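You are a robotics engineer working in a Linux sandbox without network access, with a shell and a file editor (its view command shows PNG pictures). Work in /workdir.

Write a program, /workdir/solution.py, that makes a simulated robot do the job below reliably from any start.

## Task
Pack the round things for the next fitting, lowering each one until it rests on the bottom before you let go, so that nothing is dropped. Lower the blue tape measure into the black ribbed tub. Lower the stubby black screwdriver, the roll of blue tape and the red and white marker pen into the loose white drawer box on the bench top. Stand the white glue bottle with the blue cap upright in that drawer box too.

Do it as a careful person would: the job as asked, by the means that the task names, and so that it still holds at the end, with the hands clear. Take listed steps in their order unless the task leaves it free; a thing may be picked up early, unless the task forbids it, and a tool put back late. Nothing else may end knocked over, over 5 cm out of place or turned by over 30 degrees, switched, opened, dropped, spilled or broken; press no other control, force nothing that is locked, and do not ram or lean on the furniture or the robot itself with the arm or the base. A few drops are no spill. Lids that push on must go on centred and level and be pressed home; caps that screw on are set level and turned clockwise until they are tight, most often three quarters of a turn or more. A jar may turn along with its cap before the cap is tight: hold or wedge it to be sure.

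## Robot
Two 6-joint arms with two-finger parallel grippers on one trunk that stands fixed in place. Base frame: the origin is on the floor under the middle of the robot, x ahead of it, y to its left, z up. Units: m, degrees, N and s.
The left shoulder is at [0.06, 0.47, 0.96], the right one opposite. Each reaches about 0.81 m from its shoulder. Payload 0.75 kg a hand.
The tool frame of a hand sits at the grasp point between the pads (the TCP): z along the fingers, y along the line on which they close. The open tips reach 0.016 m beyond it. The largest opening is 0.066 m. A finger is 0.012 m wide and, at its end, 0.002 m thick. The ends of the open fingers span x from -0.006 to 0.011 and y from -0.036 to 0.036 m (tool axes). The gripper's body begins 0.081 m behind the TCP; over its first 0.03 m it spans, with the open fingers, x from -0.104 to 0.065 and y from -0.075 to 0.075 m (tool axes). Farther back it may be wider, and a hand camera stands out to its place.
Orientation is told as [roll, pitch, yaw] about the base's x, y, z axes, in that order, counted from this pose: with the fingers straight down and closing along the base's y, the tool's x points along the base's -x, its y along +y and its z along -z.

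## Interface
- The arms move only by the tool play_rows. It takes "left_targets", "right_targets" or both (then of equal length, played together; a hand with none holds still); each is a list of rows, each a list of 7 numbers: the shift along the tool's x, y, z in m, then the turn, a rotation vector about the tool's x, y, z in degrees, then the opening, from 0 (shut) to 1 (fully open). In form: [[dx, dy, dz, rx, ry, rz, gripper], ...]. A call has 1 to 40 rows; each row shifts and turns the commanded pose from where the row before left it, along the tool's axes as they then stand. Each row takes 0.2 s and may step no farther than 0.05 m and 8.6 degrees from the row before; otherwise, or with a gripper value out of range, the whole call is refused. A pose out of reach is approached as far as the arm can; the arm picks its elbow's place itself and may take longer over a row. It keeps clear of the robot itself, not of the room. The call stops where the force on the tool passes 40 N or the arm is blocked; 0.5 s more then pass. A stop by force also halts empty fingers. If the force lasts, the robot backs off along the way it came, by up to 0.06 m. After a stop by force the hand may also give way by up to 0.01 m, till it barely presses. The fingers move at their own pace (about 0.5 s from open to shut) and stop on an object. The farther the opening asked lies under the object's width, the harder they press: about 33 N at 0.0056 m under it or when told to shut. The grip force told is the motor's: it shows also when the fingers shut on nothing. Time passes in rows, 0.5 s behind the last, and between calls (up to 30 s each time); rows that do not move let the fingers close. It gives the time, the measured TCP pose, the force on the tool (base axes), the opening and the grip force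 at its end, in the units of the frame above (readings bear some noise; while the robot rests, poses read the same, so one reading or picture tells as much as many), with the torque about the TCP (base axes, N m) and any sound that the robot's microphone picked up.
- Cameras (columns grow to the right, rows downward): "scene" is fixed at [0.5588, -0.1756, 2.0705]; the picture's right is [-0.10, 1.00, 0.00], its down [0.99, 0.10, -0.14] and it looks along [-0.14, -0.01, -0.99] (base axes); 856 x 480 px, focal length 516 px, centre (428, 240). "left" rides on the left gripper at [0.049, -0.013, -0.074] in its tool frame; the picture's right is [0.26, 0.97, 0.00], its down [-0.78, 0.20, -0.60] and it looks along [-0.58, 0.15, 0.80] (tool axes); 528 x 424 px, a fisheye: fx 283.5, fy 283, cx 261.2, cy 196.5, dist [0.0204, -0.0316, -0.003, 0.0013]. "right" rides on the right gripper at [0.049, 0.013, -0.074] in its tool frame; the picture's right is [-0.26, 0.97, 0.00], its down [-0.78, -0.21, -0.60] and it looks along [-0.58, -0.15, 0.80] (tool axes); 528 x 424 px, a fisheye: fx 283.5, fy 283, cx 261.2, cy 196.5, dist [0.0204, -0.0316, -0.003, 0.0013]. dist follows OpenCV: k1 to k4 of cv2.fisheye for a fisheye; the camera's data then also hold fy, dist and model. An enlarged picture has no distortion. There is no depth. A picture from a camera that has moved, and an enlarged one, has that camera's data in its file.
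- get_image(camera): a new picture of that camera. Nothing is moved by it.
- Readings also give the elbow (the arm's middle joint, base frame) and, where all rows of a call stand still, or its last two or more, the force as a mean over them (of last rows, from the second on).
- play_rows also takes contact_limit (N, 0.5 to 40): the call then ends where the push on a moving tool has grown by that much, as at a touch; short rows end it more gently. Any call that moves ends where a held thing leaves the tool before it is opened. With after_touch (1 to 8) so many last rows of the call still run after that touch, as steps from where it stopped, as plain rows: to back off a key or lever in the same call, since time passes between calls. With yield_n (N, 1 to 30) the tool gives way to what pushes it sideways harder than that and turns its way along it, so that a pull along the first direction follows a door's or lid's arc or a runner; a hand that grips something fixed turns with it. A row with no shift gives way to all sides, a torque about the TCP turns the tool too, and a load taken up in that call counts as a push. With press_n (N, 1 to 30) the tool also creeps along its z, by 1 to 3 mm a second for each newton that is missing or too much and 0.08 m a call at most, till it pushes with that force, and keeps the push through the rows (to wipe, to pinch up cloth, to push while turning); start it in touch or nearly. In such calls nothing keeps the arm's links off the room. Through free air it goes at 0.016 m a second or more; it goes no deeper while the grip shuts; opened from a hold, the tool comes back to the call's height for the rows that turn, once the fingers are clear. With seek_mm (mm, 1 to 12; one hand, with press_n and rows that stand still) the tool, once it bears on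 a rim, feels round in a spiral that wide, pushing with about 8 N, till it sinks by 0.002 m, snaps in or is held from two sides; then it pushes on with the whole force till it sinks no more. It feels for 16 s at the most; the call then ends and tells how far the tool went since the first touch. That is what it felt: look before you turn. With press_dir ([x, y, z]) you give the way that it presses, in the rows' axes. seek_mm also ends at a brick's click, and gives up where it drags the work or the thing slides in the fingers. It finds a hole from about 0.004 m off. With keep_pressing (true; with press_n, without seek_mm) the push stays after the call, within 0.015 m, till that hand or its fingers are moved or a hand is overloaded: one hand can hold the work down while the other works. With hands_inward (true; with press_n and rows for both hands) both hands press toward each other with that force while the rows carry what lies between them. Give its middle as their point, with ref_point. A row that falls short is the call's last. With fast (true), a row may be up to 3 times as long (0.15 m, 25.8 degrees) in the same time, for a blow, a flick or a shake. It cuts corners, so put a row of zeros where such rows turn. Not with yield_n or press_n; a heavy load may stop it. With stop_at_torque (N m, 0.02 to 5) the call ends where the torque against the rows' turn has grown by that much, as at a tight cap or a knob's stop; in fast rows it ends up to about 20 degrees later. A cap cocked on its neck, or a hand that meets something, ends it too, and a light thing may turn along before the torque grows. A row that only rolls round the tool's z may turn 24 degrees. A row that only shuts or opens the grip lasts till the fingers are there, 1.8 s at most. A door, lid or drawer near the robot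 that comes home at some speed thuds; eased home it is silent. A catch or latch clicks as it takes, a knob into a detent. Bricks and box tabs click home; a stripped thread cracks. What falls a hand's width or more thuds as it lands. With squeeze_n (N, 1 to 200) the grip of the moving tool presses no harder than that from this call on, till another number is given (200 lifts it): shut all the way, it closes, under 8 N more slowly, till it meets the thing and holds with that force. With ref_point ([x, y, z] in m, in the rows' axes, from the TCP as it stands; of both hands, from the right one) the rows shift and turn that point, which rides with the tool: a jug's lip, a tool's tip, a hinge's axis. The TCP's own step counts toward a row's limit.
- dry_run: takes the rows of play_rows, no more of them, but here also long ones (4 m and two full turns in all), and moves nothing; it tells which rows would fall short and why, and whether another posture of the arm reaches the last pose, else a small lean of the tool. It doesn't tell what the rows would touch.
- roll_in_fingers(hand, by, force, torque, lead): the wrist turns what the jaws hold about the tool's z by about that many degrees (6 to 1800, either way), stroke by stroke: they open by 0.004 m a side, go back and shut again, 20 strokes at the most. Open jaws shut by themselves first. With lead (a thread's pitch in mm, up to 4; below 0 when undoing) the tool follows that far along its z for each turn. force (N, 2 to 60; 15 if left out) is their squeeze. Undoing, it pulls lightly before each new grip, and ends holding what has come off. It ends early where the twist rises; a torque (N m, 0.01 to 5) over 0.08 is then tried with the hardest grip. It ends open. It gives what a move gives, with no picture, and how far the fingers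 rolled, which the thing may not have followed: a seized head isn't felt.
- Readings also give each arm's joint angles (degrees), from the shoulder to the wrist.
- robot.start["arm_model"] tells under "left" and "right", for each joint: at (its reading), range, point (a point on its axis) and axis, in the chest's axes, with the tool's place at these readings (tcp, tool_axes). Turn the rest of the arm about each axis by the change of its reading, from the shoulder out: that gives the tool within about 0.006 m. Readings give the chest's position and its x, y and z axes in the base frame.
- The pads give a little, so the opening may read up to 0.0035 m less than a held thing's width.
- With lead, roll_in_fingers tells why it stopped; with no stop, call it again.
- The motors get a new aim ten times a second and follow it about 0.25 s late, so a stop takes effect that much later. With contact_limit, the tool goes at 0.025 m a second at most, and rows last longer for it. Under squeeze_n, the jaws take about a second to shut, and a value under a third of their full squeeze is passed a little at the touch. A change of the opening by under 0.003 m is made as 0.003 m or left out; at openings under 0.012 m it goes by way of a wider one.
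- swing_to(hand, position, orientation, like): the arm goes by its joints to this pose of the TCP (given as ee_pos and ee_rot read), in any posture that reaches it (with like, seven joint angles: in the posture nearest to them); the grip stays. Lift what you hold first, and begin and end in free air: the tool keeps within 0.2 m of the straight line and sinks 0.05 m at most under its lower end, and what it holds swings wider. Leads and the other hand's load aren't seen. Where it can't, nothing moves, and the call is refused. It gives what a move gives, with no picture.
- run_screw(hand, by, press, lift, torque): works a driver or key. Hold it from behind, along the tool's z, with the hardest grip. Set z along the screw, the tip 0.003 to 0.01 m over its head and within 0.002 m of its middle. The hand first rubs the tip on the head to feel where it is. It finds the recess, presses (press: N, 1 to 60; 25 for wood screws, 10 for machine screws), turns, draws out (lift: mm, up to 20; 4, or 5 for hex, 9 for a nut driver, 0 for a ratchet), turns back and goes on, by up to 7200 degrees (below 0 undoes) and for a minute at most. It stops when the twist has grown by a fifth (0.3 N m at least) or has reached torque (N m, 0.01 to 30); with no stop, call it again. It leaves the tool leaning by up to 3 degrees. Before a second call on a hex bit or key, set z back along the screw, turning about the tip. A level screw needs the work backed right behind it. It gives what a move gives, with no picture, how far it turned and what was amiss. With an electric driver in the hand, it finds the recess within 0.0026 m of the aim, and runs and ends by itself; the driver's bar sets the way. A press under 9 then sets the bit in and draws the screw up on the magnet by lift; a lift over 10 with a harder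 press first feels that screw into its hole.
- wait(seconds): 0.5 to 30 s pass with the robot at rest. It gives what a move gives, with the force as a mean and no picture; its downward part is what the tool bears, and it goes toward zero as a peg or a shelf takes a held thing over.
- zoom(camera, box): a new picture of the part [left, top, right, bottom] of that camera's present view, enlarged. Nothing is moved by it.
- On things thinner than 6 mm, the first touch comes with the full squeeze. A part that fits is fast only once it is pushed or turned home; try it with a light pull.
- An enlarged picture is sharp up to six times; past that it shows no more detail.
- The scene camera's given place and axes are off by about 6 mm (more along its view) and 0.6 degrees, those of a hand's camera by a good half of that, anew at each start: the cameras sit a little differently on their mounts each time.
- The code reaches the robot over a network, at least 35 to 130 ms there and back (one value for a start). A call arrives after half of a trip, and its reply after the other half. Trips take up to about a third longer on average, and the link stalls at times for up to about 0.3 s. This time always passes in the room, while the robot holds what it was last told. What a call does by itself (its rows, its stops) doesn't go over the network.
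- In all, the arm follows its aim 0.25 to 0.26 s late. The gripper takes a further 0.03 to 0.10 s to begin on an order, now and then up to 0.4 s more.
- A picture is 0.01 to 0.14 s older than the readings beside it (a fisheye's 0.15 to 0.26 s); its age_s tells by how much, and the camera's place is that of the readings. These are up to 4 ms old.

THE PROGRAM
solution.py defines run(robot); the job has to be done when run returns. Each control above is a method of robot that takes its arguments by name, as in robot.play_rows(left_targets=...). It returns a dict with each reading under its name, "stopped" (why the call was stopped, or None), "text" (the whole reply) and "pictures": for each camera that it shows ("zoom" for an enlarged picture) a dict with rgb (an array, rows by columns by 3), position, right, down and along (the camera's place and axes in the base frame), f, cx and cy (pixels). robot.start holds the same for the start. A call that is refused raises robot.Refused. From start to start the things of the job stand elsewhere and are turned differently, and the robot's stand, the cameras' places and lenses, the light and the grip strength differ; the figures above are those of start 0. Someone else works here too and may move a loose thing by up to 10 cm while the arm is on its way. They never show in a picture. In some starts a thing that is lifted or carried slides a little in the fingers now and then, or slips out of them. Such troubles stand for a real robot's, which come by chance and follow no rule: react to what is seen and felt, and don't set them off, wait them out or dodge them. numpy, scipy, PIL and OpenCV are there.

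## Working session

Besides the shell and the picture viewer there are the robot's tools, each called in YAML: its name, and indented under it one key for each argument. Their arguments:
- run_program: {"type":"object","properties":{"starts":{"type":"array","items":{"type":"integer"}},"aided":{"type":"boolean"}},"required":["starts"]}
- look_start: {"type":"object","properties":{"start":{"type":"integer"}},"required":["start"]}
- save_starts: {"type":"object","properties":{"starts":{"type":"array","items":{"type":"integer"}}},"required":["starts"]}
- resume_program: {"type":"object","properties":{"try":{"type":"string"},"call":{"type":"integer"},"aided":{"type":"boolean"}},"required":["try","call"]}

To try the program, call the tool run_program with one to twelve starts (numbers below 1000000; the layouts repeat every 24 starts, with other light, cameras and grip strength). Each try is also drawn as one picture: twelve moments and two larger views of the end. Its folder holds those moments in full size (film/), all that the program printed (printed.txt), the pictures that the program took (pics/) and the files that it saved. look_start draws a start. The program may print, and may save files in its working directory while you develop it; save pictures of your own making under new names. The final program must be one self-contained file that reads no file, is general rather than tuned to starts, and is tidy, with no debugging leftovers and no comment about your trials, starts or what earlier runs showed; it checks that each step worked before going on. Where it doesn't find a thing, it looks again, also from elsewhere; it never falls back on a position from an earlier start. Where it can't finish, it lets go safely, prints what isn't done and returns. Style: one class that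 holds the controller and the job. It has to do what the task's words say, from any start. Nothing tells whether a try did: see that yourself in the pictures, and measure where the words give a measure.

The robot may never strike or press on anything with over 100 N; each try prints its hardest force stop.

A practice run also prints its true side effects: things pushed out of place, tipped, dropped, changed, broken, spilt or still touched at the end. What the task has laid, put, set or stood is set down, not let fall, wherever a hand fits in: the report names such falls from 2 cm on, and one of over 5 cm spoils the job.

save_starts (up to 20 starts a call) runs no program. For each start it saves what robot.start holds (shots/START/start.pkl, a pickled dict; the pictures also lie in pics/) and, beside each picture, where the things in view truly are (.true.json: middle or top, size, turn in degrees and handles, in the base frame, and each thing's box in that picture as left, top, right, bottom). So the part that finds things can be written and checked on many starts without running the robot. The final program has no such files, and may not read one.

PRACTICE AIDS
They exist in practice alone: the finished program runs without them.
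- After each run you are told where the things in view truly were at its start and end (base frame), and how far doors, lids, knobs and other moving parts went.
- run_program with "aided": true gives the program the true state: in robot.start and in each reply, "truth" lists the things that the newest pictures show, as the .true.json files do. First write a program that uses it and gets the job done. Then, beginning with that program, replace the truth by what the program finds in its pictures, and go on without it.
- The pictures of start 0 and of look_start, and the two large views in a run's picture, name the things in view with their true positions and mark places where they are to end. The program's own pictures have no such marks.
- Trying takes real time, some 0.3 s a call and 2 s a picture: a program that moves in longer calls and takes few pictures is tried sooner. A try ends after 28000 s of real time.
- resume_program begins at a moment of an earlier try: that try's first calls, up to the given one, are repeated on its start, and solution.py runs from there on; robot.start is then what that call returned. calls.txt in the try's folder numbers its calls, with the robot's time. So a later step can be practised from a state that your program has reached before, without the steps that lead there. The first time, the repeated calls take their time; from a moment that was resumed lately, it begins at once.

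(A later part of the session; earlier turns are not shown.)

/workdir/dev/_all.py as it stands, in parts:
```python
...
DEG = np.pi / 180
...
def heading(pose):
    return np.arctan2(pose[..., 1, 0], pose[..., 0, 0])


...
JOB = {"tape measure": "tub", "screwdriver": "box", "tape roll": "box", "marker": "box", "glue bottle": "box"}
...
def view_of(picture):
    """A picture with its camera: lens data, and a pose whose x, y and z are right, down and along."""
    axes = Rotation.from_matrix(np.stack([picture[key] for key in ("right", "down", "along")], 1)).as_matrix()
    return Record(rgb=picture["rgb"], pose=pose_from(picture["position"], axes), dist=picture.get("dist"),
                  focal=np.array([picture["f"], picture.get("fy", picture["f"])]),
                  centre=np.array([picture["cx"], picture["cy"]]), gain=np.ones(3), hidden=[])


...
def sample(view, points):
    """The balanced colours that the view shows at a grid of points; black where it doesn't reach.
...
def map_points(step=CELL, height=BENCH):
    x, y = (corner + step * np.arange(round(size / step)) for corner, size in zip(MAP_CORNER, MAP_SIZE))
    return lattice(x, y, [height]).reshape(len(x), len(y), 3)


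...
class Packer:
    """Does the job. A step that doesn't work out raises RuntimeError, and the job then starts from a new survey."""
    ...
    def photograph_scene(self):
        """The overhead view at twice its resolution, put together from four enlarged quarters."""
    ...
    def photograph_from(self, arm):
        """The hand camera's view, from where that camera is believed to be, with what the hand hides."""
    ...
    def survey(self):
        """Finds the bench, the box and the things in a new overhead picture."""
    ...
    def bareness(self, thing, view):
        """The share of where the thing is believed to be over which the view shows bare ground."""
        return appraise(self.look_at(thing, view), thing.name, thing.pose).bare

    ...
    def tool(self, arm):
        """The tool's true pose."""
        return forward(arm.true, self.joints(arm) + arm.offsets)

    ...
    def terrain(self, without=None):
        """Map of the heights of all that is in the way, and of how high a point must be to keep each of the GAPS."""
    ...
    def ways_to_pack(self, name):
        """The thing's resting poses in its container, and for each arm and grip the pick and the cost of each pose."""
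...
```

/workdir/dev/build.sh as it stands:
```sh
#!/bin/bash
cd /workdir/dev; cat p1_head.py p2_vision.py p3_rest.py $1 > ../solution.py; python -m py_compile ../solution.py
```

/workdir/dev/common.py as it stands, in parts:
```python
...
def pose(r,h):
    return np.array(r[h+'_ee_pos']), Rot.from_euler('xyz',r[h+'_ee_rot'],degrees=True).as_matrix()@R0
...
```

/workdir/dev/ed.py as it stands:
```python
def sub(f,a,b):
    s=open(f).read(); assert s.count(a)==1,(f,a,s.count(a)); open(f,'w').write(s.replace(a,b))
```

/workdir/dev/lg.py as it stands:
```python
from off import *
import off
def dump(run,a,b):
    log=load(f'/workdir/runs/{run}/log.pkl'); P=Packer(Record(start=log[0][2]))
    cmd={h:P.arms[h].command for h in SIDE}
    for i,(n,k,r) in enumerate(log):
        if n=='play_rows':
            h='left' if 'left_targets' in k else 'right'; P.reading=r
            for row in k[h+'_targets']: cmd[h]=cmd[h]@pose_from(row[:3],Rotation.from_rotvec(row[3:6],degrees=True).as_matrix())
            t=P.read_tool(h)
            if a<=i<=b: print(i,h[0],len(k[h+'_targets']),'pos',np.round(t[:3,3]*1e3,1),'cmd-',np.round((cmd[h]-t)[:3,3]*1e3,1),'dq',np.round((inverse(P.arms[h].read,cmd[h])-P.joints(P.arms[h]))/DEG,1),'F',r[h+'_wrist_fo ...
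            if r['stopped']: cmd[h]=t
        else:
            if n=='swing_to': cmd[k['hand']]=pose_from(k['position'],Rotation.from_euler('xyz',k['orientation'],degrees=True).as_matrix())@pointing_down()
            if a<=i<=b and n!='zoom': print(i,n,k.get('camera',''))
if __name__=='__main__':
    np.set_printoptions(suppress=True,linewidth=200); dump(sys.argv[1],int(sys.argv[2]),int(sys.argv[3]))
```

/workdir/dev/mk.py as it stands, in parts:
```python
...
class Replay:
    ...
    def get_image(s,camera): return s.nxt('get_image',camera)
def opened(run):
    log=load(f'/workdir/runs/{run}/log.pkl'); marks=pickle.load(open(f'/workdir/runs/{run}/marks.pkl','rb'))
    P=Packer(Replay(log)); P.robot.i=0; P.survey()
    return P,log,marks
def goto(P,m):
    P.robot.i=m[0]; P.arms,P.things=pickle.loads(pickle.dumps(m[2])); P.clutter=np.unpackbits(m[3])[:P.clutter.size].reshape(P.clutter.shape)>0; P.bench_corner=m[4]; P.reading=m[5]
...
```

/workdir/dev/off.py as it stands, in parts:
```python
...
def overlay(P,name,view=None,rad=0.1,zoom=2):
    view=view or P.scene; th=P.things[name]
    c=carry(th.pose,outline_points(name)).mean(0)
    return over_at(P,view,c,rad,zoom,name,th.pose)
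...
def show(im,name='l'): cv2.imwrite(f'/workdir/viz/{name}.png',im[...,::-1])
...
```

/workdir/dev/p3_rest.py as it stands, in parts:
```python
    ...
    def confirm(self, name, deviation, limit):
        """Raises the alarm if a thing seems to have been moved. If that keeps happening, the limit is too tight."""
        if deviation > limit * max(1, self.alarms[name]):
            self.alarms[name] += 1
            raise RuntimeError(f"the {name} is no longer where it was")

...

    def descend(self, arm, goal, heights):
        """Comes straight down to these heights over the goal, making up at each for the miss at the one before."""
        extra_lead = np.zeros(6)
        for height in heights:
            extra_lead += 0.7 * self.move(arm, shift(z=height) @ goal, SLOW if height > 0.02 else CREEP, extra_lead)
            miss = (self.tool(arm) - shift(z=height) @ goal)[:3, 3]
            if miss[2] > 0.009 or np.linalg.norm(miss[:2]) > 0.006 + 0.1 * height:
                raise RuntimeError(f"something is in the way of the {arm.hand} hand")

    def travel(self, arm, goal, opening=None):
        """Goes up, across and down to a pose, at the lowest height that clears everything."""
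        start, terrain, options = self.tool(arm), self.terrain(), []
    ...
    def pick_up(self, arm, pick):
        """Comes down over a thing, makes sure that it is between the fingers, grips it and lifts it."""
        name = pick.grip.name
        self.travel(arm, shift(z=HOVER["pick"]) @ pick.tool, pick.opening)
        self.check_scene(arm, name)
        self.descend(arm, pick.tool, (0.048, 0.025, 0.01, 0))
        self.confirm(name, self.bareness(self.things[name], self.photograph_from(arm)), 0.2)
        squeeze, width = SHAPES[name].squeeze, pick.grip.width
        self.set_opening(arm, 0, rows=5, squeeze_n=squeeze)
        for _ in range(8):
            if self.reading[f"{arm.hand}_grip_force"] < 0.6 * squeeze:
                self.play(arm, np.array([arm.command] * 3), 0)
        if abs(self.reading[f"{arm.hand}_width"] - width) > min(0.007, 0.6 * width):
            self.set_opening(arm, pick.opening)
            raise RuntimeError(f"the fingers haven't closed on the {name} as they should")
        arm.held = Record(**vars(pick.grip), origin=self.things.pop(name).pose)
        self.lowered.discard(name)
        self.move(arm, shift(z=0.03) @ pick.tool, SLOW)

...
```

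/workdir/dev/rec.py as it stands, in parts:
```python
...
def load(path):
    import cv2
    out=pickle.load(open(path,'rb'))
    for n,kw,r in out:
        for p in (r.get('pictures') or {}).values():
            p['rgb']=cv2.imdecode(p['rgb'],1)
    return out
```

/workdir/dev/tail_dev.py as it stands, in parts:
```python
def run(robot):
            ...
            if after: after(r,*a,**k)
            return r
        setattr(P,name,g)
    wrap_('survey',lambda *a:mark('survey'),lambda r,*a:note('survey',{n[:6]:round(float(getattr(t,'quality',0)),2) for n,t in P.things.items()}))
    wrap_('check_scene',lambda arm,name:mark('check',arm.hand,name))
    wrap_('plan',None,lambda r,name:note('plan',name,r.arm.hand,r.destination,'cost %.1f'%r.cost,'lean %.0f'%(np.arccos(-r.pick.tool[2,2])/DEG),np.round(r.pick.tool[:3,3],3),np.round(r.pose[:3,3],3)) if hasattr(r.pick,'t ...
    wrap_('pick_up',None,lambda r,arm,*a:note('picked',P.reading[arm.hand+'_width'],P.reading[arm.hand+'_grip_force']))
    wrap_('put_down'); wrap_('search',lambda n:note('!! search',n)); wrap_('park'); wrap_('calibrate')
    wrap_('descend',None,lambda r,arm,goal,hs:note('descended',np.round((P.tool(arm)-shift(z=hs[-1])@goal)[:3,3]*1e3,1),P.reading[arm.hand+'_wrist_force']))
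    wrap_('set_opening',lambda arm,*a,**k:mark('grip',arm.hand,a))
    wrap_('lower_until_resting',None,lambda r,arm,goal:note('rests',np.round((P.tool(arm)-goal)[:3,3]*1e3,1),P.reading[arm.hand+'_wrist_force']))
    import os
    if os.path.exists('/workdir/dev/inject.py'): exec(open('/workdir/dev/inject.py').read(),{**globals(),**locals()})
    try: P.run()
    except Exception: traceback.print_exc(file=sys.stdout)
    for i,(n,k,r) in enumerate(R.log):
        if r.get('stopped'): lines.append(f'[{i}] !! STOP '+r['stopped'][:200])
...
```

View /workdir/runs/037_start253/film.png

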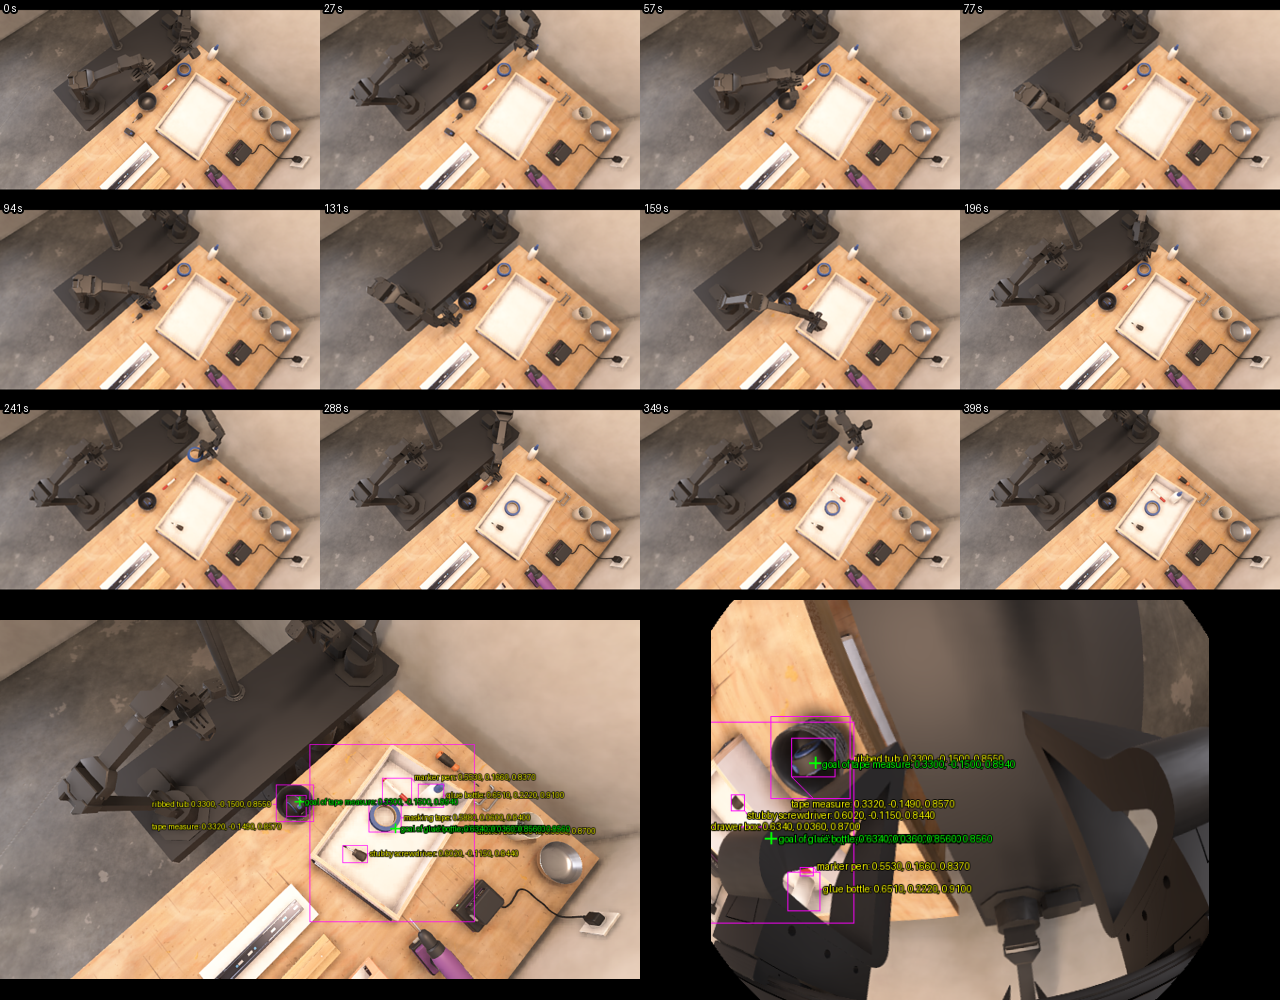

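```bash
cd /workdir/dev; python lg.py 037_start253 103 113; cat > q12.py <<'E'
from mk import *
P,log,marks=opened('037_start253')
ms=[m for m in marks if 100<m[0]<113]
print([(m[0],m[1]) for m in ms])
m=[m for m in ms if m[1]=='check'][0]
goto(P,m); arm=P.arms['left']
ov=view_of(P.robot.get_image('scene')['pictures']['scene']); ov.gain=P.scene.gain
v=P.photograph_from(arm)
th=P.things['tape roll']; print(th.pose[:3,3],P.bareness(th,ov),P.bareness(th,v))
a=overlay(P,'tape roll',ov,0.13,1); b=overlay(P,'tape roll',v,0.13,1)
m2=[m for m in marks if m[1]=='survey' and m[0]>112][0]; P.robot.i=m2[0]; s=P.photograph_scene()
c=overlay(P,'tape roll',s,0.13,1)
show(np.hstack([a[0],b[0],c[0]]),'q12')
E
python q12.py
```

```text
104 l 18 pos [311.4 295.5 922.6] cmd- [3.4 1.  0.6] dq [ 0.6  0.2 -0.3  0.2 -0.1  0.1] F [-1.2, 0.4, 4.0] w 0.039 
105 get_image scene
106 get_image left
107 l 5 pos [312.  296.7 891.3] cmd- [ 2.3 -0.3 -0.2] dq [ 0.3  0.2 -0.2  0.3 -0.3 -0. ] F [-1.8, -2.4, 7.7] w 0.039 
108 l 4 pos [314.6 296.4 868.6] cmd- [1.2 0.  0.2] dq [ 0.   0.1  0.   0.6 -0.  -0.6] F [-1.0, -2.7, 6.4] w 0.039 
109 l 4 pos [318.  294.5 862.3] cmd- [-2.8  1.3 -7.9] dq [ 0.   1.2  0.3 -0.2 -0.7  0.5] F [-1.8, -0.3, 21.4] w 0.0386 
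110 l 4 pos [320.7 290.6 861.9] cmd- [ -7.4   7.9 -23. ] dq [ 0.4  3.5  1.  -0.2 -1.5  0.1] F [-2.2, 3.0, 1.8] w 0.0388 stopped in row 4 (left hand): the force on the tool passed its limit at 40 N (the readings are from after the stop); the commanded pose is now the measured one
111 wait 
112 l 4 pos [321.  287.5 899.6] cmd- [ 2.3 -2.3  7.3] dq [-0.  -0.9 -0.5  0.1  0.3  0.2] F [1.3, 1.6, -10.3] w 0.039 
113 swing_to 
[(105, 'check')]
[0.316 0.235 0.82 ] 0.0 0.0
```

View /workdir/viz/q12.png

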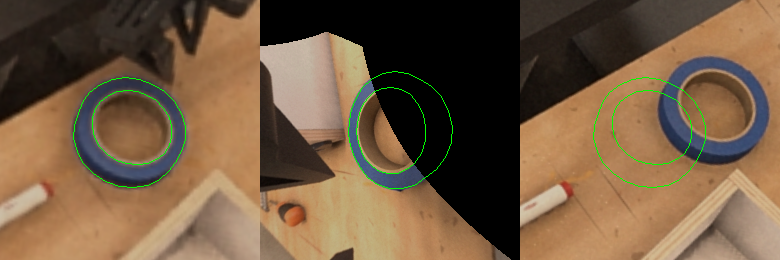

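```bash
cd /workdir/dev; cat ../runs/037_start318/notes.txt | cut -c1-200 | sed -n 7,30p; cat > q13.py <<'E'
from mk import *
P,log,marks=opened('037_start318')
sv=[m for m in marks if m[1]=='survey']
ims=[]
for k in (1,2,4):
    goto(P,sv[k]); P.survey(); P.delays=Counter({'screwdriver':k>1})
    T=P.terrain(without='screwdriver')
    print(k,P.things['screwdriver'].pose[:2,3],heading(P.things['screwdriver'].pose)/DEG)
    poses,ways=P.ways_to_pack('screwdriver')
    print(' picks',sorted((round(float(w.pick.cost),1),w.arm.hand[0]) for w in ways if np.isfinite(w.pick.cost))[:6],' places',sorted((round(float(w.costs.min()),1),w.arm.hand[0],round(float(w.pick.cost),1)) for w in ways if np.isfinite(w.costs.min()))[:8])
    col=np.clip(sample(P.scene,map_points()),0,255).astype(np.uint8); col[T.heights>0]=col[T.heights>0]*0.5+[0,100,0]
    ims.append(col[:330,100:700])
show(np.vstack(ims),'q13')
E
python q13.py
```

```text
[67 114s] survey {'box': 0.0, 'tape r': 1.03, 'marker': 0.98, 'screwd': 0.9, 'tub': 0.85, 'glue b': 0.83, 'tape m': 0.0}
[67 114s] !! plan the screwdriver can't be reached
[71 114s] survey {'box': 0.0, 'tape r': 1.03, 'marker': 0.98, 'screwd': 0.89, 'tub': 0.85, 'glue b': 0.82, 'tape m': 0.0}
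[71 114s] !! plan the screwdriver can't be reached
[75 114s] survey {'box': 0.0, 'tape r': 1.03, 'marker': 0.98, 'screwd': 0.89, 'tub': 0.85, 'glue b': 0.83, 'tape m': 0.0}
[75 114s] plan tape roll left box cost 4.9 lean 12 [0.293 0.368 0.843] [0.548 0.135 0.828]
[82 199s] descended [-0.1 -0.2 -0. ] [1.4, -1.6, 6.9]
[85 203s] picked 0.016 22.6
[93 215s] descended [-0.  -0.3 -0.8] [5.8, -3.0, 5.6]
[103 226s] rests [ 1.5 -0.1 -0.2] [3.5, -2.9, -0.3]
[111 236s] survey {'box': 0.0, 'marker': 0.98, 'tape r': 0.97, 'screwd': 0.88, 'tub': 0.85, 'glue b': 0.83, 'tape m': 0.0}
[111 236s] plan marker left box cost 4.5 lean 14 [0.299 0.14  0.84 ] [0.582 0.24  0.837]
[118 266s] descended [ 0.8 -0.7  1. ] [2.5, -2.6, 5.7]
[121 270s] picked 0.0154 32.4
[129 284s] descended [-0.8 -0.5  0.1] [4.4, -3.1, 5.2]
[138 293s] rests [ 0.5 -0.3 -0.4] [7.9, -4.2, -0.6]
[146 303s] survey {'box': 0.0, 'tape r': 0.97, 'marker': 0.91, 'screwd': 0.89, 'tub': 0.85, 'glue b': 0.81, 'tape m': 0.0}
[146 303s] plan screwdriver right bench cost 5.8 lean 41 [ 0.482 -0.282  0.845] [0.304 0.138 0.836]
[153 330s] descended [-0.7  0.4  0.9] [0.7, 2.2, 4.9]
[156 334s] picked 0.0355 32.2
[164 346s] descended [-0.2 -0.3 -1. ] [2.2, 4.9, 4.0]
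[173 356s] rests [0.1 0.5 2.8] [5.9, 14.7, -0.8]
[182 366s] survey {'box': 0.0, 'tape r': 0.97, 'marker': 0.91, 'tub': 0.85, 'glue b': 0.83, 'screwd': 0.8, 'tape m': 0.0}
[182 366s] plan screwdriver left box cost 0.2 lean 14 [0.31  0.161 0.843] [0.625 0.321 0.844]
1 [ 0.455 -0.283] -178.25
 picks [(0.0, 'r'), (0.3, 'r'), (0.5, 'r'), (0.6, 'r'), (0.8, 'r'), (1.0, 'r')]  places [(0.0, 'l', inf), (0.1, 'l', inf), (0.1, 'l', inf), (0.1, 'l', inf), (0.3, 'l', inf), (0.4, 'l', inf), (0.4, 'l', inf), (0.4, 'l', inf)]
2 [ 0.454 -0.284] -177.375
 picks [(0.0, 'r'), (0.0, 'r'), (0.0, 'r'), (0.0, 'r'), (0.0, 'r'), (0.0, 'r')]  places [(0.0, 'l', inf), (0.1, 'l', inf), (0.1, 'l', inf), (0.1, 'l', inf), (0.3, 'l', inf), (0.4, 'l', inf), (0.4, 'l', inf), (0.4, 'l', inf)]
4 [ 0.454 -0.283] -179.125
 picks [(0.0, 'r'), (0.0, 'r'), (0.0, 'r'), (0.0, 'r'), (0.0, 'r'), (0.0, 'r')]  places [(0.1, 'l', inf), (0.1, 'l', inf), (0.1, 'l', inf), (0.1, 'l', inf), (0.3, 'l', inf), (0.4, 'l', inf), (0.4, 'l', inf), (0.4, 'l', inf)]
```

View /workdir/viz/q13.png

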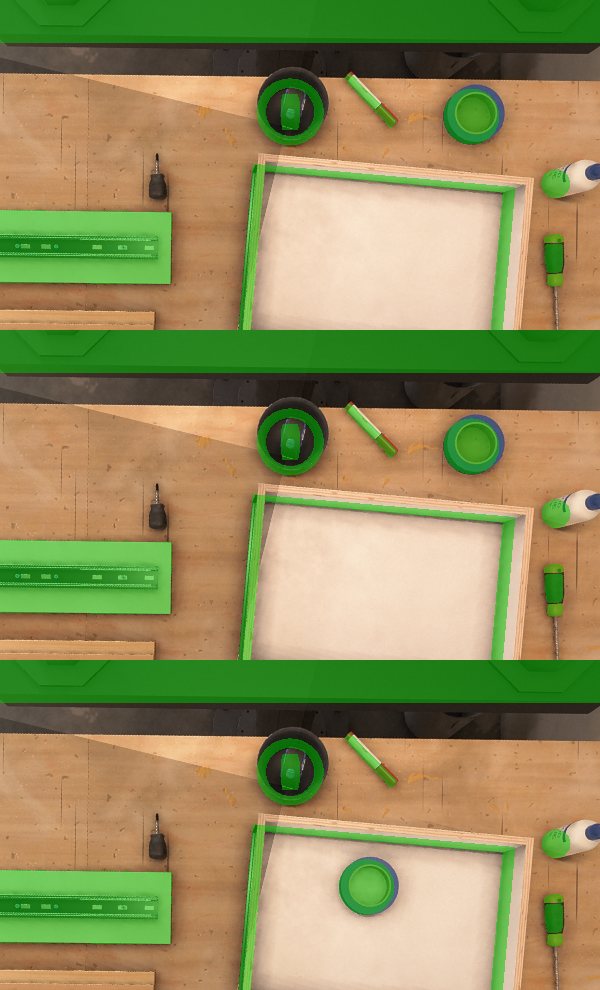

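```bash
cd /workdir/dev; cat > q14.py <<'E'
from mk import *
rows=[];rows2=[]
for d in sorted(glob.glob('/workdir/runs/03[4567]_start*')):
    log=pickle.load(open(d+'/log.pkl','rb')); marks=pickle.load(open(d+'/marks.pkl','rb'))
    P=Packer.__new__(Packer)
    for k,m in enumerate(marks):
        if m[1]!='check' or k+1>=len(marks) or marks[k+1][1]!='grip': continue
        hand,name=m[6]; arm=marks[k+1][2][0][hand]
        idx=[i for i in range(m[0],marks[k+1][0]) if log[i][0]=='play_rows']
        ts=[];F=[]
        for i in idx:
            P.reading=log[i][2]; ts.append(P.tool(arm)[:3,3]); F.append(P.reading[hand+'_wrist_force'][2])
        ts=np.array(ts)
        if name in JOB and len(idx)==4:
            miss=ts-ts[-1]-np.outer([.048,.025,.01,0],[0,0,1]); rows.append(np.r_[miss[:,2]*1e3,np.hypot(*miss[:,:2].T)*1e3,F])
rows=np.array(rows); print(len(rows)); print(np.percentile(rows,[0,1,50,99,100],axis=0).round(1))
E
python q14.py; grep -h descended ../runs/03[4567]*/notes.txt | sed 's/.*descended \[\([^]]*\)\].*/\1/' | awk '{print $3}' | sort -g | sed -n '1,3p;$p' ; grep -h descended ../runs/03[4567]*/notes.txt | sed 's/.*descended \[\([^]]*\)\].*/\1/' | awk '{print $3}' | sort -g | tail -8
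```

```text
250
[[-4.6 -3.2 -2.9  0.   0.1  0.1  0.1  0.  -4.8 -4.5  3.8  1.9]
 [-4.  -2.5 -2.1  0.   0.3  0.2  0.1  0.   3.5  4.   4.1  3.4]
 [-0.8 -0.2  0.   0.   1.2  1.   0.9  0.   6.5  6.4  6.4  6.3]
 [ 2.1  2.5  2.2  0.   3.5  3.   2.5  0.   8.1  8.4  8.4  8.4]
 [ 2.4  3.8  3.1  0.   5.   3.5  3.4  0.   8.6  8.6  8.6  9.1]]
-5.3
-5.1
-5.
6.6
2.9
2.9
2.9
3.1
3.4
4.1
5.4
6.6
```

```bash
cd /workdir/dev; cat > e11.py <<'E'
from ed import sub
f='p3_rest.py'
sub(f,'''    def descend(self, arm, goal, heights):
        """Comes straight down to these heights over the goal, making up at each for the miss at the one before."""
''','''    def descend(self, arm, goal, heights, watched=None):
        """Comes straight down to these heights over the goal, making up at each for the miss at the one before.

        At each, the hand camera must still show the watched thing in its place.
        """
''')
sub(f,'''                raise RuntimeError(f"something is in the way of the {arm.hand} hand")
''','''                raise RuntimeError(f"something is in the way of the {arm.hand} hand")
            if watched:
                self.confirm(watched, self.bareness(self.things[watched], self.photograph_from(arm)), 0.2)
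''')
sub(f,'''        self.descend(arm, pick.tool, (0.048, 0.025, 0.01, 0))
        self.confirm(name, self.bareness(self.things[name], self.photograph_from(arm)), 0.2)
''','''        self.descend(arm, pick.tool, (0.048, 0.025, 0.01, 0), watched=name)
''')
E
python e11.py; sed -i 's/lambda r,arm,goal,hs:note/lambda r,arm,goal,hs,**k:note/' tail_dev.py; ./build.sh tail_dev.py; diff p3.bak6 p3_rest.py
```

```text
190,191c190,194
<     def descend(self, arm, goal, heights):
<         """Comes straight down to these heights over the goal, making up at each for the miss at the one before."""
---
>     def descend(self, arm, goal, heights, watched=None):
>         """Comes straight down to these heights over the goal, making up at each for the miss at the one before.
> 
>         At each, the hand camera must still show the watched thing in its place.
>         """
197a201,202
>             if watched:
>                 self.confirm(watched, self.bareness(self.things[watched], self.photograph_from(arm)), 0.2)
465,466c470
<         self.descend(arm, pick.tool, (0.048, 0.025, 0.01, 0))
<         self.confirm(name, self.bareness(self.things[name], self.photograph_from(arm)), 0.2)
---
>         self.descend(arm, pick.tool, (0.048, 0.025, 0.01, 0), watched=name)
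```

run_program:
  starts: [253,50001,50002,50003,50004,50005,50006,50007,50008,50009,50010,50011]

```text
start 253: the program ran to its end; ended at 360 s after 225 calls; force stops 0; side effects: none; picture: runs/038_start253/film.png
truly, at the start (base frame, m): tape measure middle [0.4, -0.387, 0.853], turned 15.0 degrees; ribbed tub middle [0.33, -0.15, 0.855], turned -90.0 degrees; stubby screwdriver middle [0.362, -0.284, 0.836], turned -89.0 degrees; drawer box middle [0.634, 0.036, 0.87], turned 100.0 degrees; masking tape middle [0.327, 0.248, 0.832], turned -169.0 degrees; marker pen middle [0.33, 0.076, 0.829], turned -91.0 degrees; glue bottle middle [0.4, 0.491, 0.902], turned -140.0 degrees; glue bottle cap middle [0.4, 0.491, 0.976], turned -140.0 degrees
truly, at the end (base frame, m): tape measure middle [0.331, -0.148, 0.857], turned 0.0 degrees; ribbed tub middle [0.33, -0.15, 0.855], turned -90.0 degrees; stubby screwdriver middle [0.603, -0.114, 0.844], turned -164.0 degrees; drawer box middle [0.634, 0.036, 0.87], turned 100.0 degrees; masking tape middle [0.589, 0.061, 0.84], turned 162.0 degrees; marker pen middle [0.555, 0.167, 0.837], turned 0.0 degrees; glue bottle middle [0.653, 0.224, 0.91], turned 145.0 degrees
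truly, parts that move: right release lever of the drawer box slides from 0 (shut) to 4 (open) mm: -0 at the start, -0 to -0 on the way, -0 at the end; first runner screw slides from 0 (shut) to 12 (open) mm: 0 at the start, 0 to 0 on the way, 0 at the end; second runner screw slides from 0 (shut) to 12 (open) mm: 0 at the start, 0 to 0 on the way, 0 at the end; left release lever of the drawer box slides from 0 (shut) to 4 (open) mm: -0 at the start, -0 to -0 on the way, -0 at the end; drill chuck turns from 0 (shut) to 360 (open) degrees: 0 at the start, 0 to 0 on the way, 0 at the end; drill battery release button turns from 0 (shut) to 12 (open) degrees: -0 at the start, -0 to -0 on the way, -0 at the end; drill trigger slides from 0 (shut) to 8 (open) mm: -0 at the start, -0 to -0 on the way, -0 at the end; direction switch slides from 0 (shut) to 8 (open) mm: 0 at the start, 0 to 0 on the way, 0 at the end

start 50001: the program ran to its end; ended at 410 s after 265 calls; force stops 0; side effects: none; picture: runs/038_start50001/film.png
truly, at the start (base frame, m): tape measure middle [0.445, -0.28, 0.853], turned 67.0 degrees; ribbed tub middle [0.309, -0.081, 0.855], turned -5.0 degrees; stubby screwdriver middle [0.315, -0.33, 0.836], turned 141.0 degrees; drawer box middle [0.678, 0.096, 0.87], turned 86.0 degrees; masking tape middle [0.411, 0.349, 0.832], turned 87.0 degrees; marker pen middle [0.377, 0.156, 0.829], turned -124.0 degrees; glue bottle middle [0.425, 0.549, 0.902], turned -149.0 degrees
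truly, at the end (base frame, m): tape measure middle [0.307, -0.08, 0.857], turned 0.0 degrees; ribbed tub middle [0.309, -0.081, 0.855], turned -5.0 degrees; stubby screwdriver middle [0.723, 0.2, 0.844], turned -17.0 degrees; drawer box middle [0.678, 0.096, 0.87], turned 86.0 degrees; masking tape middle [0.637, 0.123, 0.84], turned 144.0 degrees; marker pen middle [0.653, 0.254, 0.837], turned -165.0 degrees; glue bottle middle [0.583, 0.295, 0.91], turned 152.0 degrees
truly, parts that move: first runner screw slides from 0 (shut) to 12 (open) mm: 0 at the start, 0 to 0 on the way, 0 at the end; second runner screw slides from 0 (shut) to 12 (open) mm: 0 at the start, 0 to 0 on the way, 0 at the end; third runner screw slides from 0 (shut) to 12 (open) mm: 0 at the start, 0 to 0 on the way, 0 at the end; left release lever of the drawer box slides from 0 (shut) to 4 (open) mm: -0 at the start, -0 to -0 on the way, -0 at the end; first nail slides from 0 (shut) to 14 (open) mm: 0 at the start, 0 to 0 on the way, 0 at the end; second nail slides from 0 (shut) to 14 (open) mm: 0 at the start, 0 to 0 on the way, 0 at the end; drill chuck turns from 0 (shut) to 360 (open) degrees: 0 at the start, 0 to 0 on the way, 0 at the end; drill battery release button turns from 0 (shut) to 12 (open) degrees: -0 at the start, -0 to -0 on the way, -0 at the end

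start 50002: the program ran to its end; ended at 385 s after 224 calls; force stops 0; side effects: none; picture: runs/038_start50002/film.png
truly, at the start (base frame, m): tape measure middle [0.415, -0.214, 0.853], turned -125.0 degrees; ribbed tub middle [0.259, -0.051, 0.855], turned 80.0 degrees; stubby screwdriver middle [0.219, -0.241, 0.836], turned 87.0 degrees; drawer box middle [0.55, 0.1, 0.87], turned -90.0 degrees; masking tape middle [0.251, 0.252, 0.832], turned -85.0 degrees; marker pen middle [0.243, 0.106, 0.829], turned -74.0 degrees; glue bottle middle [0.276, 0.439, 0.902], turned -72.0 degrees; glue bottle cap middle [0.276, 0.439, 0.976], turned -72.0 degrees
truly, at the end (base frame, m): tape measure middle [0.259, -0.049, 0.857], turned 164.0 degrees; ribbed tub middle [0.259, -0.051, 0.855], turned 80.0 degrees; stubby screwdriver middle [0.494, -0.052, 0.844], turned 84.0 degrees; drawer box middle [0.55, 0.1, 0.87], turned -90.0 degrees; masking tape middle [0.479, 0.125, 0.84], turned -98.0 degrees; marker pen middle [0.504, 0.24, 0.837], turned -45.0 degrees; glue bottle middle [0.599, 0.256, 0.91], turned -152.0 degrees
truly, parts that move: first runner screw slides from 0 (shut) to 12 (open) mm: 0 at the start, 0 to 0 on the way, 0 at the end; second runner screw slides from 0 (shut) to 12 (open) mm: 0 at the start, 0 to 0 on the way, 0 at the end; third runner screw slides from 0 (shut) to 12 (open) mm: 0 at the start, 0 to 0 on the way, 0 at the end; right release lever of the drawer box slides from 0 (shut) to 4 (open) mm: -0 at the start, -0 to -0 on the way, -0 at the end; first nail slides from 0 (shut) to 14 (open) mm: 0 at the start, 0 to 0 on the way, 0 at the end; drill chuck turns from 0 (shut) to 360 (open) degrees: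 0 at the start, 0 to 0 on the way, 0 at the end; drill battery release button turns from 0 (shut) to 12 (open) degrees: -0 at the start, -0 to -0 on the way, -0 at the end; drill trigger slides from 0 (shut) to 8 (open) mm: -0 at the start, -0 to -0 on the way, -0 at the end

start 50003: the program ran to its end; ended at 372 s after 234 calls; force stops 0; side effects: none; picture: runs/038_start50003/film.png
truly, at the start (base frame, m): tape measure middle [0.439, -0.319, 0.853], turned 6.0 degrees; ribbed tub middle [0.331, -0.136, 0.855], turned -14.0 degrees; stubby screwdriver middle [0.304, -0.279, 0.836], turned 128.0 degrees; drawer box middle [0.6, 0.05, 0.87], turned -90.0 degrees; masking tape middle [0.308, 0.177, 0.832], turned -146.0 degrees; marker pen middle [0.309, 0.01, 0.829], turned 151.0 degrees; glue bottle middle [0.42, 0.462, 0.902], turned 123.0 degrees; glue bottle cap middle [0.42, 0.462, 0.976], turned 123.0 degrees
truly, at the end (base frame, m): tape measure middle [0.33, -0.135, 0.857], turned 0.0 degrees; ribbed tub middle [0.331, -0.136, 0.855], turned -14.0 degrees; stubby screwdriver middle [0.589, -0.066, 0.844], turned 17.0 degrees; drawer box middle [0.6, 0.05, 0.87], turned -90.0 degrees; masking tape middle [0.546, 0.057, 0.84], turned 179.0 degrees; marker pen middle [0.617, 0.18, 0.837], turned -179.0 degrees; glue bottle middle [0.506, 0.218, 0.91], turned 42.0 degrees
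truly, parts that move: left release lever of the drawer box slides from 0 (shut) to 4 (open) mm: -0 at the start, -0 to -0 on the way, -0 at the end; first runner screw slides from 0 (shut) to 12 (open) mm: 0 at the start, 0 to 0 on the way, 0 at the end; second runner screw slides from 0 (shut) to 12 (open) mm: 0 at the start, 0 to 0 on the way, 0 at the end; right release lever of the drawer box slides from 0 (shut) to 4 (open) mm: -0 at the start, -0 to -0 on the way, -0 at the end; third runner screw slides from 0 (shut) to 12 (open) mm: 0 at the start, 0 to 0 on the way, 0 at the end; drill chuck turns from 0 (shut) to 360 (open) degrees: 0 at the start, 0 to 0 on the way, 0 at the end; drill battery release button turns from 0 (shut) to 12 (open) degrees: -0 at the start, -0 to -0 on the way, -0 at the end; drill trigger slides from 0 (shut) to 8 (open) mm: -0 at the start, -0 to -0 on the way, -0 at the end
Trouble: the marker is no longer where it was

start 50004: the program ran to its end; ended at 411 s after 265 calls; force stops 0; side effects: none; picture: runs/038_start50004/film.png
truly, at the start (base frame, m): tape measure middle [0.433, -0.151, 0.853], turned 8.0 degrees; ribbed tub middle [0.33, -0.05, 0.855], turned -90.0 degrees; stubby screwdriver middle [0.37, -0.279, 0.836], turned -112.0 degrees; drawer box middle [0.67, 0.119, 0.87], turned 91.0 degrees; masking tape middle [0.359, 0.365, 0.832], turned 66.0 degrees; marker pen middle [0.342, 0.12, 0.829], turned 100.0 degrees; glue bottle middle [0.332, 0.534, 0.902], turned 129.0 degrees; glue bottle cap middle [0.332, 0.534, 0.976], turned 129.0 degrees
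truly, at the end (base frame, m): tape measure middle [0.331, -0.05, 0.857], turned 0.0 degrees; ribbed tub middle [0.33, -0.05, 0.855], turned -90.0 degrees; stubby screwdriver middle [0.67, 0.224, 0.844], turned -16.0 degrees; drawer box middle [0.67, 0.119, 0.87], turned 91.0 degrees; masking tape middle [0.627, 0.105, 0.84], turned 122.0 degrees; marker pen middle [0.6, 0.269, 0.837], turned 15.0 degrees; glue bottle middle [0.576, 0.2, 0.91], turned 45.0 degrees
truly, parts that move: first runner screw slides from 0 (shut) to 12 (open) mm: 0 at the start, 0 to 0 on the way, 0 at the end; second runner screw slides from 0 (shut) to 12 (open) mm: 0 at the start, 0 to 0 on the way, 0 at the end; third runner screw slides from 0 (shut) to 12 (open) mm: 0 at the start, 0 to 0 on the way, 0 at the end; left release lever of the drawer box slides from 0 (shut) to 4 (open) mm: -0 at the start, -0 to -0 on the way, -0 at the end; first nail slides from 0 (shut) to 14 (open) mm: 0 at the start, 0 to 0 on the way, 0 at the end; drill chuck turns from 0 (shut) to 360 (open) degrees: 0 at the start, 0 to 0 on the way, 0 at the end; spare battery release button turns from 0 (shut) to 12 (open) degrees: -0 at the start, -0 to -0 on the way, -0 at the end; drill battery release button turns from 0 (shut) to 12 (open) degrees: -0 at the start, -0 to -0 on the way, -0 at the end

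start 50005: the program ran to its end; ended at 394 s after 240 calls; force stops 0; side effects: none; picture: runs/038_start50005/film.png
truly, at the start (base frame, m): tape measure middle [0.4, -0.387, 0.853], turned 15.0 degrees; ribbed tub middle [0.33, -0.15, 0.855], turned -90.0 degrees; stubby screwdriver middle [0.362, -0.284, 0.836], turned -89.0 degrees; drawer box middle [0.634, 0.036, 0.87], turned 100.0 degrees; masking tape middle [0.327, 0.248, 0.832], turned -169.0 degrees; marker pen middle [0.33, 0.076, 0.829], turned -91.0 degrees; glue bottle middle [0.4, 0.491, 0.902], turned -140.0 degrees; glue bottle cap middle [0.4, 0.491, 0.976], turned -140.0 degrees
truly, at the end (base frame, m): tape measure middle [0.326, -0.151, 0.857], turned -1.0 degrees; ribbed tub middle [0.33, -0.15, 0.855], turned -90.0 degrees; stubby screwdriver middle [0.6, -0.115, 0.844], turned -166.0 degrees; drawer box middle [0.634, 0.036, 0.87], turned 100.0 degrees; masking tape middle [0.586, 0.061, 0.84], turned -97.0 degrees; marker pen middle [0.554, 0.164, 0.837], turned 0.0 degrees; glue bottle middle [0.652, 0.219, 0.91], turned 130.0 degrees
truly, parts that move: right release lever of the drawer box slides from 0 (shut) to 4 (open) mm: -0 at the start, -0 to -0 on the way, -0 at the end; first runner screw slides from 0 (shut) to 12 (open) mm: 0 at the start, 0 to 0 on the way, 0 at the end; second runner screw slides from 0 (shut) to 12 (open) mm: 0 at the start, 0 to 0 on the way, 0 at the end; left release lever of the drawer box slides from 0 (shut) to 4 (open) mm: -0 at the start, -0 to -0 on the way, -0 at the end; drill chuck turns from 0 (shut) to 360 (open) degrees: 0 at the start, 0 to 0 on the way, 0 at the end; drill trigger slides from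 0 (shut) to 8 (open) mm: -0 at the start, -0 to -0 on the way, -0 at the end; direction switch slides from 0 (shut) to 8 (open) mm: 0 at the start, 0 to 0 on the way, 0 at the end; spare battery release button turns from 0 (shut) to 12 (open) degrees: -0 at the start, -0 to -0 on the way, -0 at the end
Trouble: the tape roll is no longer where it was

start 50006: the program ran to its end; ended at 464 s after 273 calls; force stops 0; side effects: none; picture: runs/038_start50006/film.png
truly, at the start (base frame, m): tape measure middle [0.447, -0.231, 0.853], turned -19.0 degrees; ribbed tub middle [0.289, -0.166, 0.855], turned -105.0 degrees; stubby screwdriver middle [0.322, -0.39, 0.836], turned -132.0 degrees; drawer box middle [0.586, 0.107, 0.87], turned 96.0 degrees; masking tape middle [0.281, 0.251, 0.832], turned 60.0 degrees; marker pen middle [0.315, 0.064, 0.829], turned -128.0 degrees; glue bottle middle [0.271, 0.415, 0.902], turned 132.0 degrees; glue bottle cap middle [0.271, 0.415, 0.976], turned 132.0 degrees
truly, at the end (base frame, m): tape measure middle [0.288, -0.167, 0.857], turned 1.0 degrees; ribbed tub middle [0.289, -0.166, 0.855], turned -105.0 degrees; stubby screwdriver middle [0.617, 0.237, 0.844], turned -3.0 degrees; drawer box middle [0.586, 0.107, 0.87], turned 96.0 degrees; masking tape middle [0.529, 0.096, 0.84], turned 31.0 degrees; marker pen middle [0.503, 0.212, 0.837], turned -30.0 degrees; glue bottle middle [0.518, 0.273, 0.91], turned 111.0 degrees
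truly, parts that move: right release lever of the drawer box slides from 0 (shut) to 4 (open) mm: -0 at the start, -0 to -0 on the way, -0 at the end; first runner screw slides from 0 (shut) to 12 (open) mm: 0 at the start, 0 to 0 on the way, 0 at the end; second runner screw slides from 0 (shut) to 12 (open) mm: 0 at the start, 0 to 0 on the way, 0 at the end; left release lever of the drawer box slides from 0 (shut) to 4 (open) mm: -0 at the start, -0 to -0 on the way, -0 at the end; first nail slides from 0 (shut) to 14 (open) mm: 0 at the start, 0 to 0 on the way, 0 at the end; drill chuck turns from 0 (shut) to 360 (open) degrees: 0 at the start, 0 to 0 on the way, 0 at the end; third runner screw slides from 0 (shut) to 12 (open) mm: 0 at the start, 0 to 0 on the way, 0 at the end
Trouble: the screwdriver is no longer where it was

start 50007: the program ran to its end; ended at 357 s after 225 calls; force stops 0; side effects: none; picture: runs/038_start50007/film.png
truly, at the start (base frame, m): tape measure middle [0.537, -0.266, 0.853], turned 139.0 degrees; ribbed tub middle [0.308, -0.164, 0.855], turned -164.0 degrees; stubby screwdriver middle [0.309, -0.326, 0.836], turned -59.0 degrees; drawer box middle [0.6, 0.05, 0.87], turned -90.0 degrees; masking tape middle [0.313, 0.209, 0.832], turned -169.0 degrees; marker pen middle [0.294, 0.012, 0.829], turned -42.0 degrees; glue bottle middle [0.41, 0.391, 0.902], turned -92.0 degrees; glue bottle cap middle [0.41, 0.391, 0.976], turned -92.0 degrees; side panel middle [0.595, -0.55, 0.835], turned -90.0 degrees
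truly, at the end (base frame, m): tape measure middle [0.305, -0.162, 0.857], turned 2.0 degrees; ribbed tub middle [0.308, -0.164, 0.855], turned -164.0 degrees; stubby screwdriver middle [0.541, -0.082, 0.844], turned -164.0 degrees; drawer box middle [0.6, 0.05, 0.87], turned -90.0 degrees; masking tape middle [0.547, 0.057, 0.84], turned 144.0 degrees; marker pen middle [0.558, 0.165, 0.837], turned -29.0 degrees; glue bottle middle [0.588, 0.231, 0.91], turned -123.0 degrees
truly, parts that move: left release lever of the drawer box slides from 0 (shut) to 4 (open) mm: -0 at the start, -0 to -0 on the way, -0 at the end; first runner screw slides from 0 (shut) to 12 (open) mm: 0 at the start, 0 to 0 on the way, 0 at the end; second runner screw slides from 0 (shut) to 12 (open) mm: 0 at the start, 0 to 0 on the way, 0 at the end; right release lever of the drawer box slides from 0 (shut) to 4 (open) mm: -0 at the start, -0 to -0 on the way, -0 at the end; drill chuck turns from 0 (shut) to 360 (open) degrees: 0 at the start, 0 to 0 on the way, 0 at the end; drill battery release button turns from 0 (shut) to 12 (open) degrees: -0 at the start, -0 to -0 on the way, -0 at the end; drill trigger slides from 0 (shut) to 8 (open) mm: -0 at the start, -0 to -0 on the way, -0 at the end; direction switch slides from 0 (shut) to 8 (open) mm: 0 at the start, 0 to 0 on the way, 0 at the end

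start 50008: the program ran to its end; ended at 531 s after 301 calls; force stops 0; side effects: none; picture: runs/038_start50008/film.png
truly, at the start (base frame, m): tape measure middle [0.403, -0.289, 0.853], turned 99.0 degrees; ribbed tub middle [0.33, -0.15, 0.855], turned -90.0 degrees; stubby screwdriver middle [0.327, -0.392, 0.836], turned -7.0 degrees; drawer box middle [0.621, 0.014, 0.87], turned 92.0 degrees; masking tape middle [0.331, 0.305, 0.832], turned -150.0 degrees; marker pen middle [0.316, 0.005, 0.829], turned -100.0 degrees; glue bottle middle [0.397, 0.455, 0.902], turned 109.0 degrees; glue bottle cap middle [0.397, 0.455, 0.976], turned 109.0 degrees
truly, at the end (base frame, m): tape measure middle [0.327, -0.149, 0.857], turned 1.0 degrees; ribbed tub middle [0.33, -0.15, 0.855], turned -90.0 degrees; stubby screwdriver middle [0.614, -0.103, 0.844], turned 12.0 degrees; drawer box middle [0.621, 0.014, 0.87], turned 92.0 degrees; masking tape middle [0.574, 0.034, 0.84], turned -62.0 degrees; marker pen middle [0.579, 0.14, 0.837], turned 0.0 degrees; glue bottle middle [0.545, 0.2, 0.91], turned 113.0 degrees
truly, parts that move: right release lever of the drawer box slides from 0 (shut) to 4 (open) mm: -0 at the start, -0 to -0 on the way, -0 at the end; first runner screw slides from 0 (shut) to 12 (open) mm: 0 at the start, 0 to 0 on the way, 0 at the end; second runner screw slides from 0 (shut) to 12 (open) mm: 0 at the start, 0 to 0 on the way, 0 at the end; left release lever of the drawer box slides from 0 (shut) to 4 (open) mm: -0 at the start, -0 to -0 on the way, -0 at the end; drill chuck turns from 0 (shut) to 360 (open) degrees: 0 at the start, 0 to 0 on the way, 0 at the end; drill battery release button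 turns from 0 (shut) to 12 (open) degrees: -0 at the start, -0 to -0 on the way, -0 at the end; drill trigger slides from 0 (shut) to 8 (open) mm: -0 at the start, -0 to -0 on the way, -0 at the end; direction switch slides from 0 (shut) to 8 (open) mm: 0 at the start, 0 to 0 on the way, 0 at the end

start 50009: the program ran to its end; ended at 352 s after 227 calls; force stops 0; side effects: none; picture: runs/038_start50009/film.png
truly, at the start (base frame, m): tape measure middle [0.475, -0.425, 0.853], turned 106.0 degrees; ribbed tub middle [0.314, -0.158, 0.855], turned -26.0 degrees; stubby screwdriver middle [0.322, -0.441, 0.836], turned -49.0 degrees; drawer box middle [0.637, 0.022, 0.87], turned 87.0 degrees; masking tape middle [0.321, 0.261, 0.832], turned 107.0 degrees; marker pen middle [0.334, -0.002, 0.829], turned -31.0 degrees; glue bottle middle [0.439, 0.485, 0.902], turned -79.0 degrees
truly, at the end (base frame, m): tape measure middle [0.312, -0.159, 0.857], turned 17.0 degrees; ribbed tub middle [0.314, -0.158, 0.855], turned -26.0 degrees; stubby screwdriver middle [0.631, -0.11, 0.844], turned -2.0 degrees; drawer box middle [0.637, 0.022, 0.87], turned 87.0 degrees; masking tape middle [0.582, 0.034, 0.84], turned 169.0 degrees; marker pen middle [0.611, 0.14, 0.837], turned -14.0 degrees; glue bottle middle [0.632, 0.204, 0.91], turned -154.0 degrees
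truly, parts that move: right release lever of the drawer box slides from 0 (shut) to 4 (open) mm: -0 at the start, -0 to -0 on the way, -0 at the end; first runner screw slides from 0 (shut) to 12 (open) mm: 0 at the start, 0 to 0 on the way, 0 at the end; second runner screw slides from 0 (shut) to 12 (open) mm: 0 at the start, 0 to 0 on the way, 0 at the end; left release lever of the drawer box slides from 0 (shut) to 4 (open) mm: -0 at the start, -0 to -0 on the way, -0 at the end; first nail slides from 0 (shut) to 14 (open) mm: 0 at the start, 0 to 0 on the way, 0 at the end; third runner screw slides from 0 (shut) to 12 (open) mm: 0 at the start, 0 to 0 on the way, 0 at the end; drill chuck turns from 0 (shut) to 360 (open) degrees: 0 at the start, 0 to 0 on the way, 0 at the end; drill trigger slides from 0 (shut) to 8 (open) mm: -0 at the start, -0 to -0 on the way, -0 at the end

start 50010: the program ran to its end; ended at 416 s after 262 calls; force stops 0; side effects: none; picture: runs/038_start50010/film.png
truly, at the start (base frame, m): tape measure middle [0.543, -0.228, 0.853], turned -16.0 degrees; ribbed tub middle [0.369, -0.074, 0.855], turned -108.0 degrees; stubby screwdriver middle [0.344, -0.328, 0.836], turned -100.0 degrees; drawer box middle [0.65, 0.1, 0.87], turned -90.0 degrees; masking tape middle [0.38, 0.239, 0.832], turned 79.0 degrees; marker pen middle [0.359, 0.143, 0.829], turned -178.0 degrees; glue bottle middle [0.428, 0.411, 0.902], turned -14.0 degrees; glue bottle cap middle [0.428, 0.411, 0.976], turned -14.0 degrees
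truly, at the end (base frame, m): tape measure middle [0.369, -0.073, 0.857], turned 0.0 degrees; ribbed tub middle [0.369, -0.074, 0.855], turned -108.0 degrees; stubby screwdriver middle [0.697, 0.196, 0.844], turned -14.0 degrees; drawer box middle [0.65, 0.1, 0.87], turned -90.0 degrees; masking tape middle [0.608, 0.121, 0.84], turned 48.0 degrees; marker pen middle [0.615, 0.243, 0.837], turned -165.0 degrees; glue bottle middle [0.543, 0.291, 0.91], turned -9.0 degrees
truly, parts that move: first runner screw slides from 0 (shut) to 12 (open) mm: 0 at the start, 0 to 0 on the way, 0 at the end; second runner screw slides from 0 (shut) to 12 (open) mm: 0 at the start, 0 to 0 on the way, 0 at the end; third runner screw slides from 0 (shut) to 12 (open) mm: 0 at the start, 0 to 0 on the way, 0 at the end; right release lever of the drawer box slides from 0 (shut) to 4 (open) mm: -0 at the start, -0 to -0 on the way, -0 at the end; drill chuck turns from 0 (shut) to 360 (open) degrees: 0 at the start, 0 to 0 on the way, 0 at the end; first nail slides from 0 (shut) to 14 (open) mm: 0 at the start, 0 to 0 on the way, 0 at the end; spare battery release button turns from 0 (shut) to 12 (open) degrees: -0 at the start, -0 to -0 on the way, -0 at the end

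start 50011: the program ran to its end; ended at 364 s after 224 calls; force stops 0; side effects: none; picture: runs/038_start50011/film.png
truly, at the start (base frame, m): tape measure middle [0.313, -0.247, 0.853], turned -160.0 degrees; ribbed tub middle [0.363, -0.101, 0.855], turned 99.0 degrees; stubby screwdriver middle [0.367, -0.38, 0.836], turned -128.0 degrees; drawer box middle [0.647, 0.013, 0.87], turned -94.0 degrees; masking tape middle [0.361, 0.268, 0.832], turned -83.0 degrees; marker pen middle [0.242, 0.118, 0.829], turned 116.0 degrees; glue bottle middle [0.403, 0.46, 0.902], turned 49.0 degrees; glue bottle cap middle [0.403, 0.46, 0.976], turned 49.0 degrees
truly, at the end (base frame, m): tape measure middle [0.368, -0.1, 0.857], turned 150.0 degrees; ribbed tub middle [0.363, -0.101, 0.855], turned 99.0 degrees; stubby screwdriver middle [0.568, -0.127, 0.844], turned -179.0 degrees; drawer box middle [0.647, 0.013, 0.87], turned -94.0 degrees; masking tape middle [0.618, 0.074, 0.84], turned -12.0 degrees; marker pen middle [0.582, 0.16, 0.837], turned 0.0 degrees; glue bottle middle [0.538, 0.006, 0.91], turned -46.0 degrees
truly, parts that move: left release lever of the drawer box slides from 0 (shut) to 4 (open) mm: -0 at the start, -0 to -0 on the way, -0 at the end; first runner screw slides from 0 (shut) to 12 (open) mm: 0 at the start, 0 to 0 on the way, 0 at the end; second runner screw slides from 0 (shut) to 12 (open) mm: 0 at the start, 0 to 0 on the way, 0 at the end; right release lever of the drawer box slides from 0 (shut) to 4 (open) mm: -0 at the start, -0 to -0 on the way, -0 at the end; first nail slides from 0 (shut) to 14 (open) mm: 0 at the start, 0 to 0 on the way, 0 at the end; third runner screw slides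 from 0 (shut) to 12 (open) mm: 0 at the start, 0 to 0 on the way, 0 at the end; second nail slides from 0 (shut) to 14 (open) mm: 0 at the start, 0 to 0 on the way, 0 at the end; third nail slides from 0 (shut) to 14 (open) mm: 0 at the start, 0 to 0 on the way, 0 at the end
```

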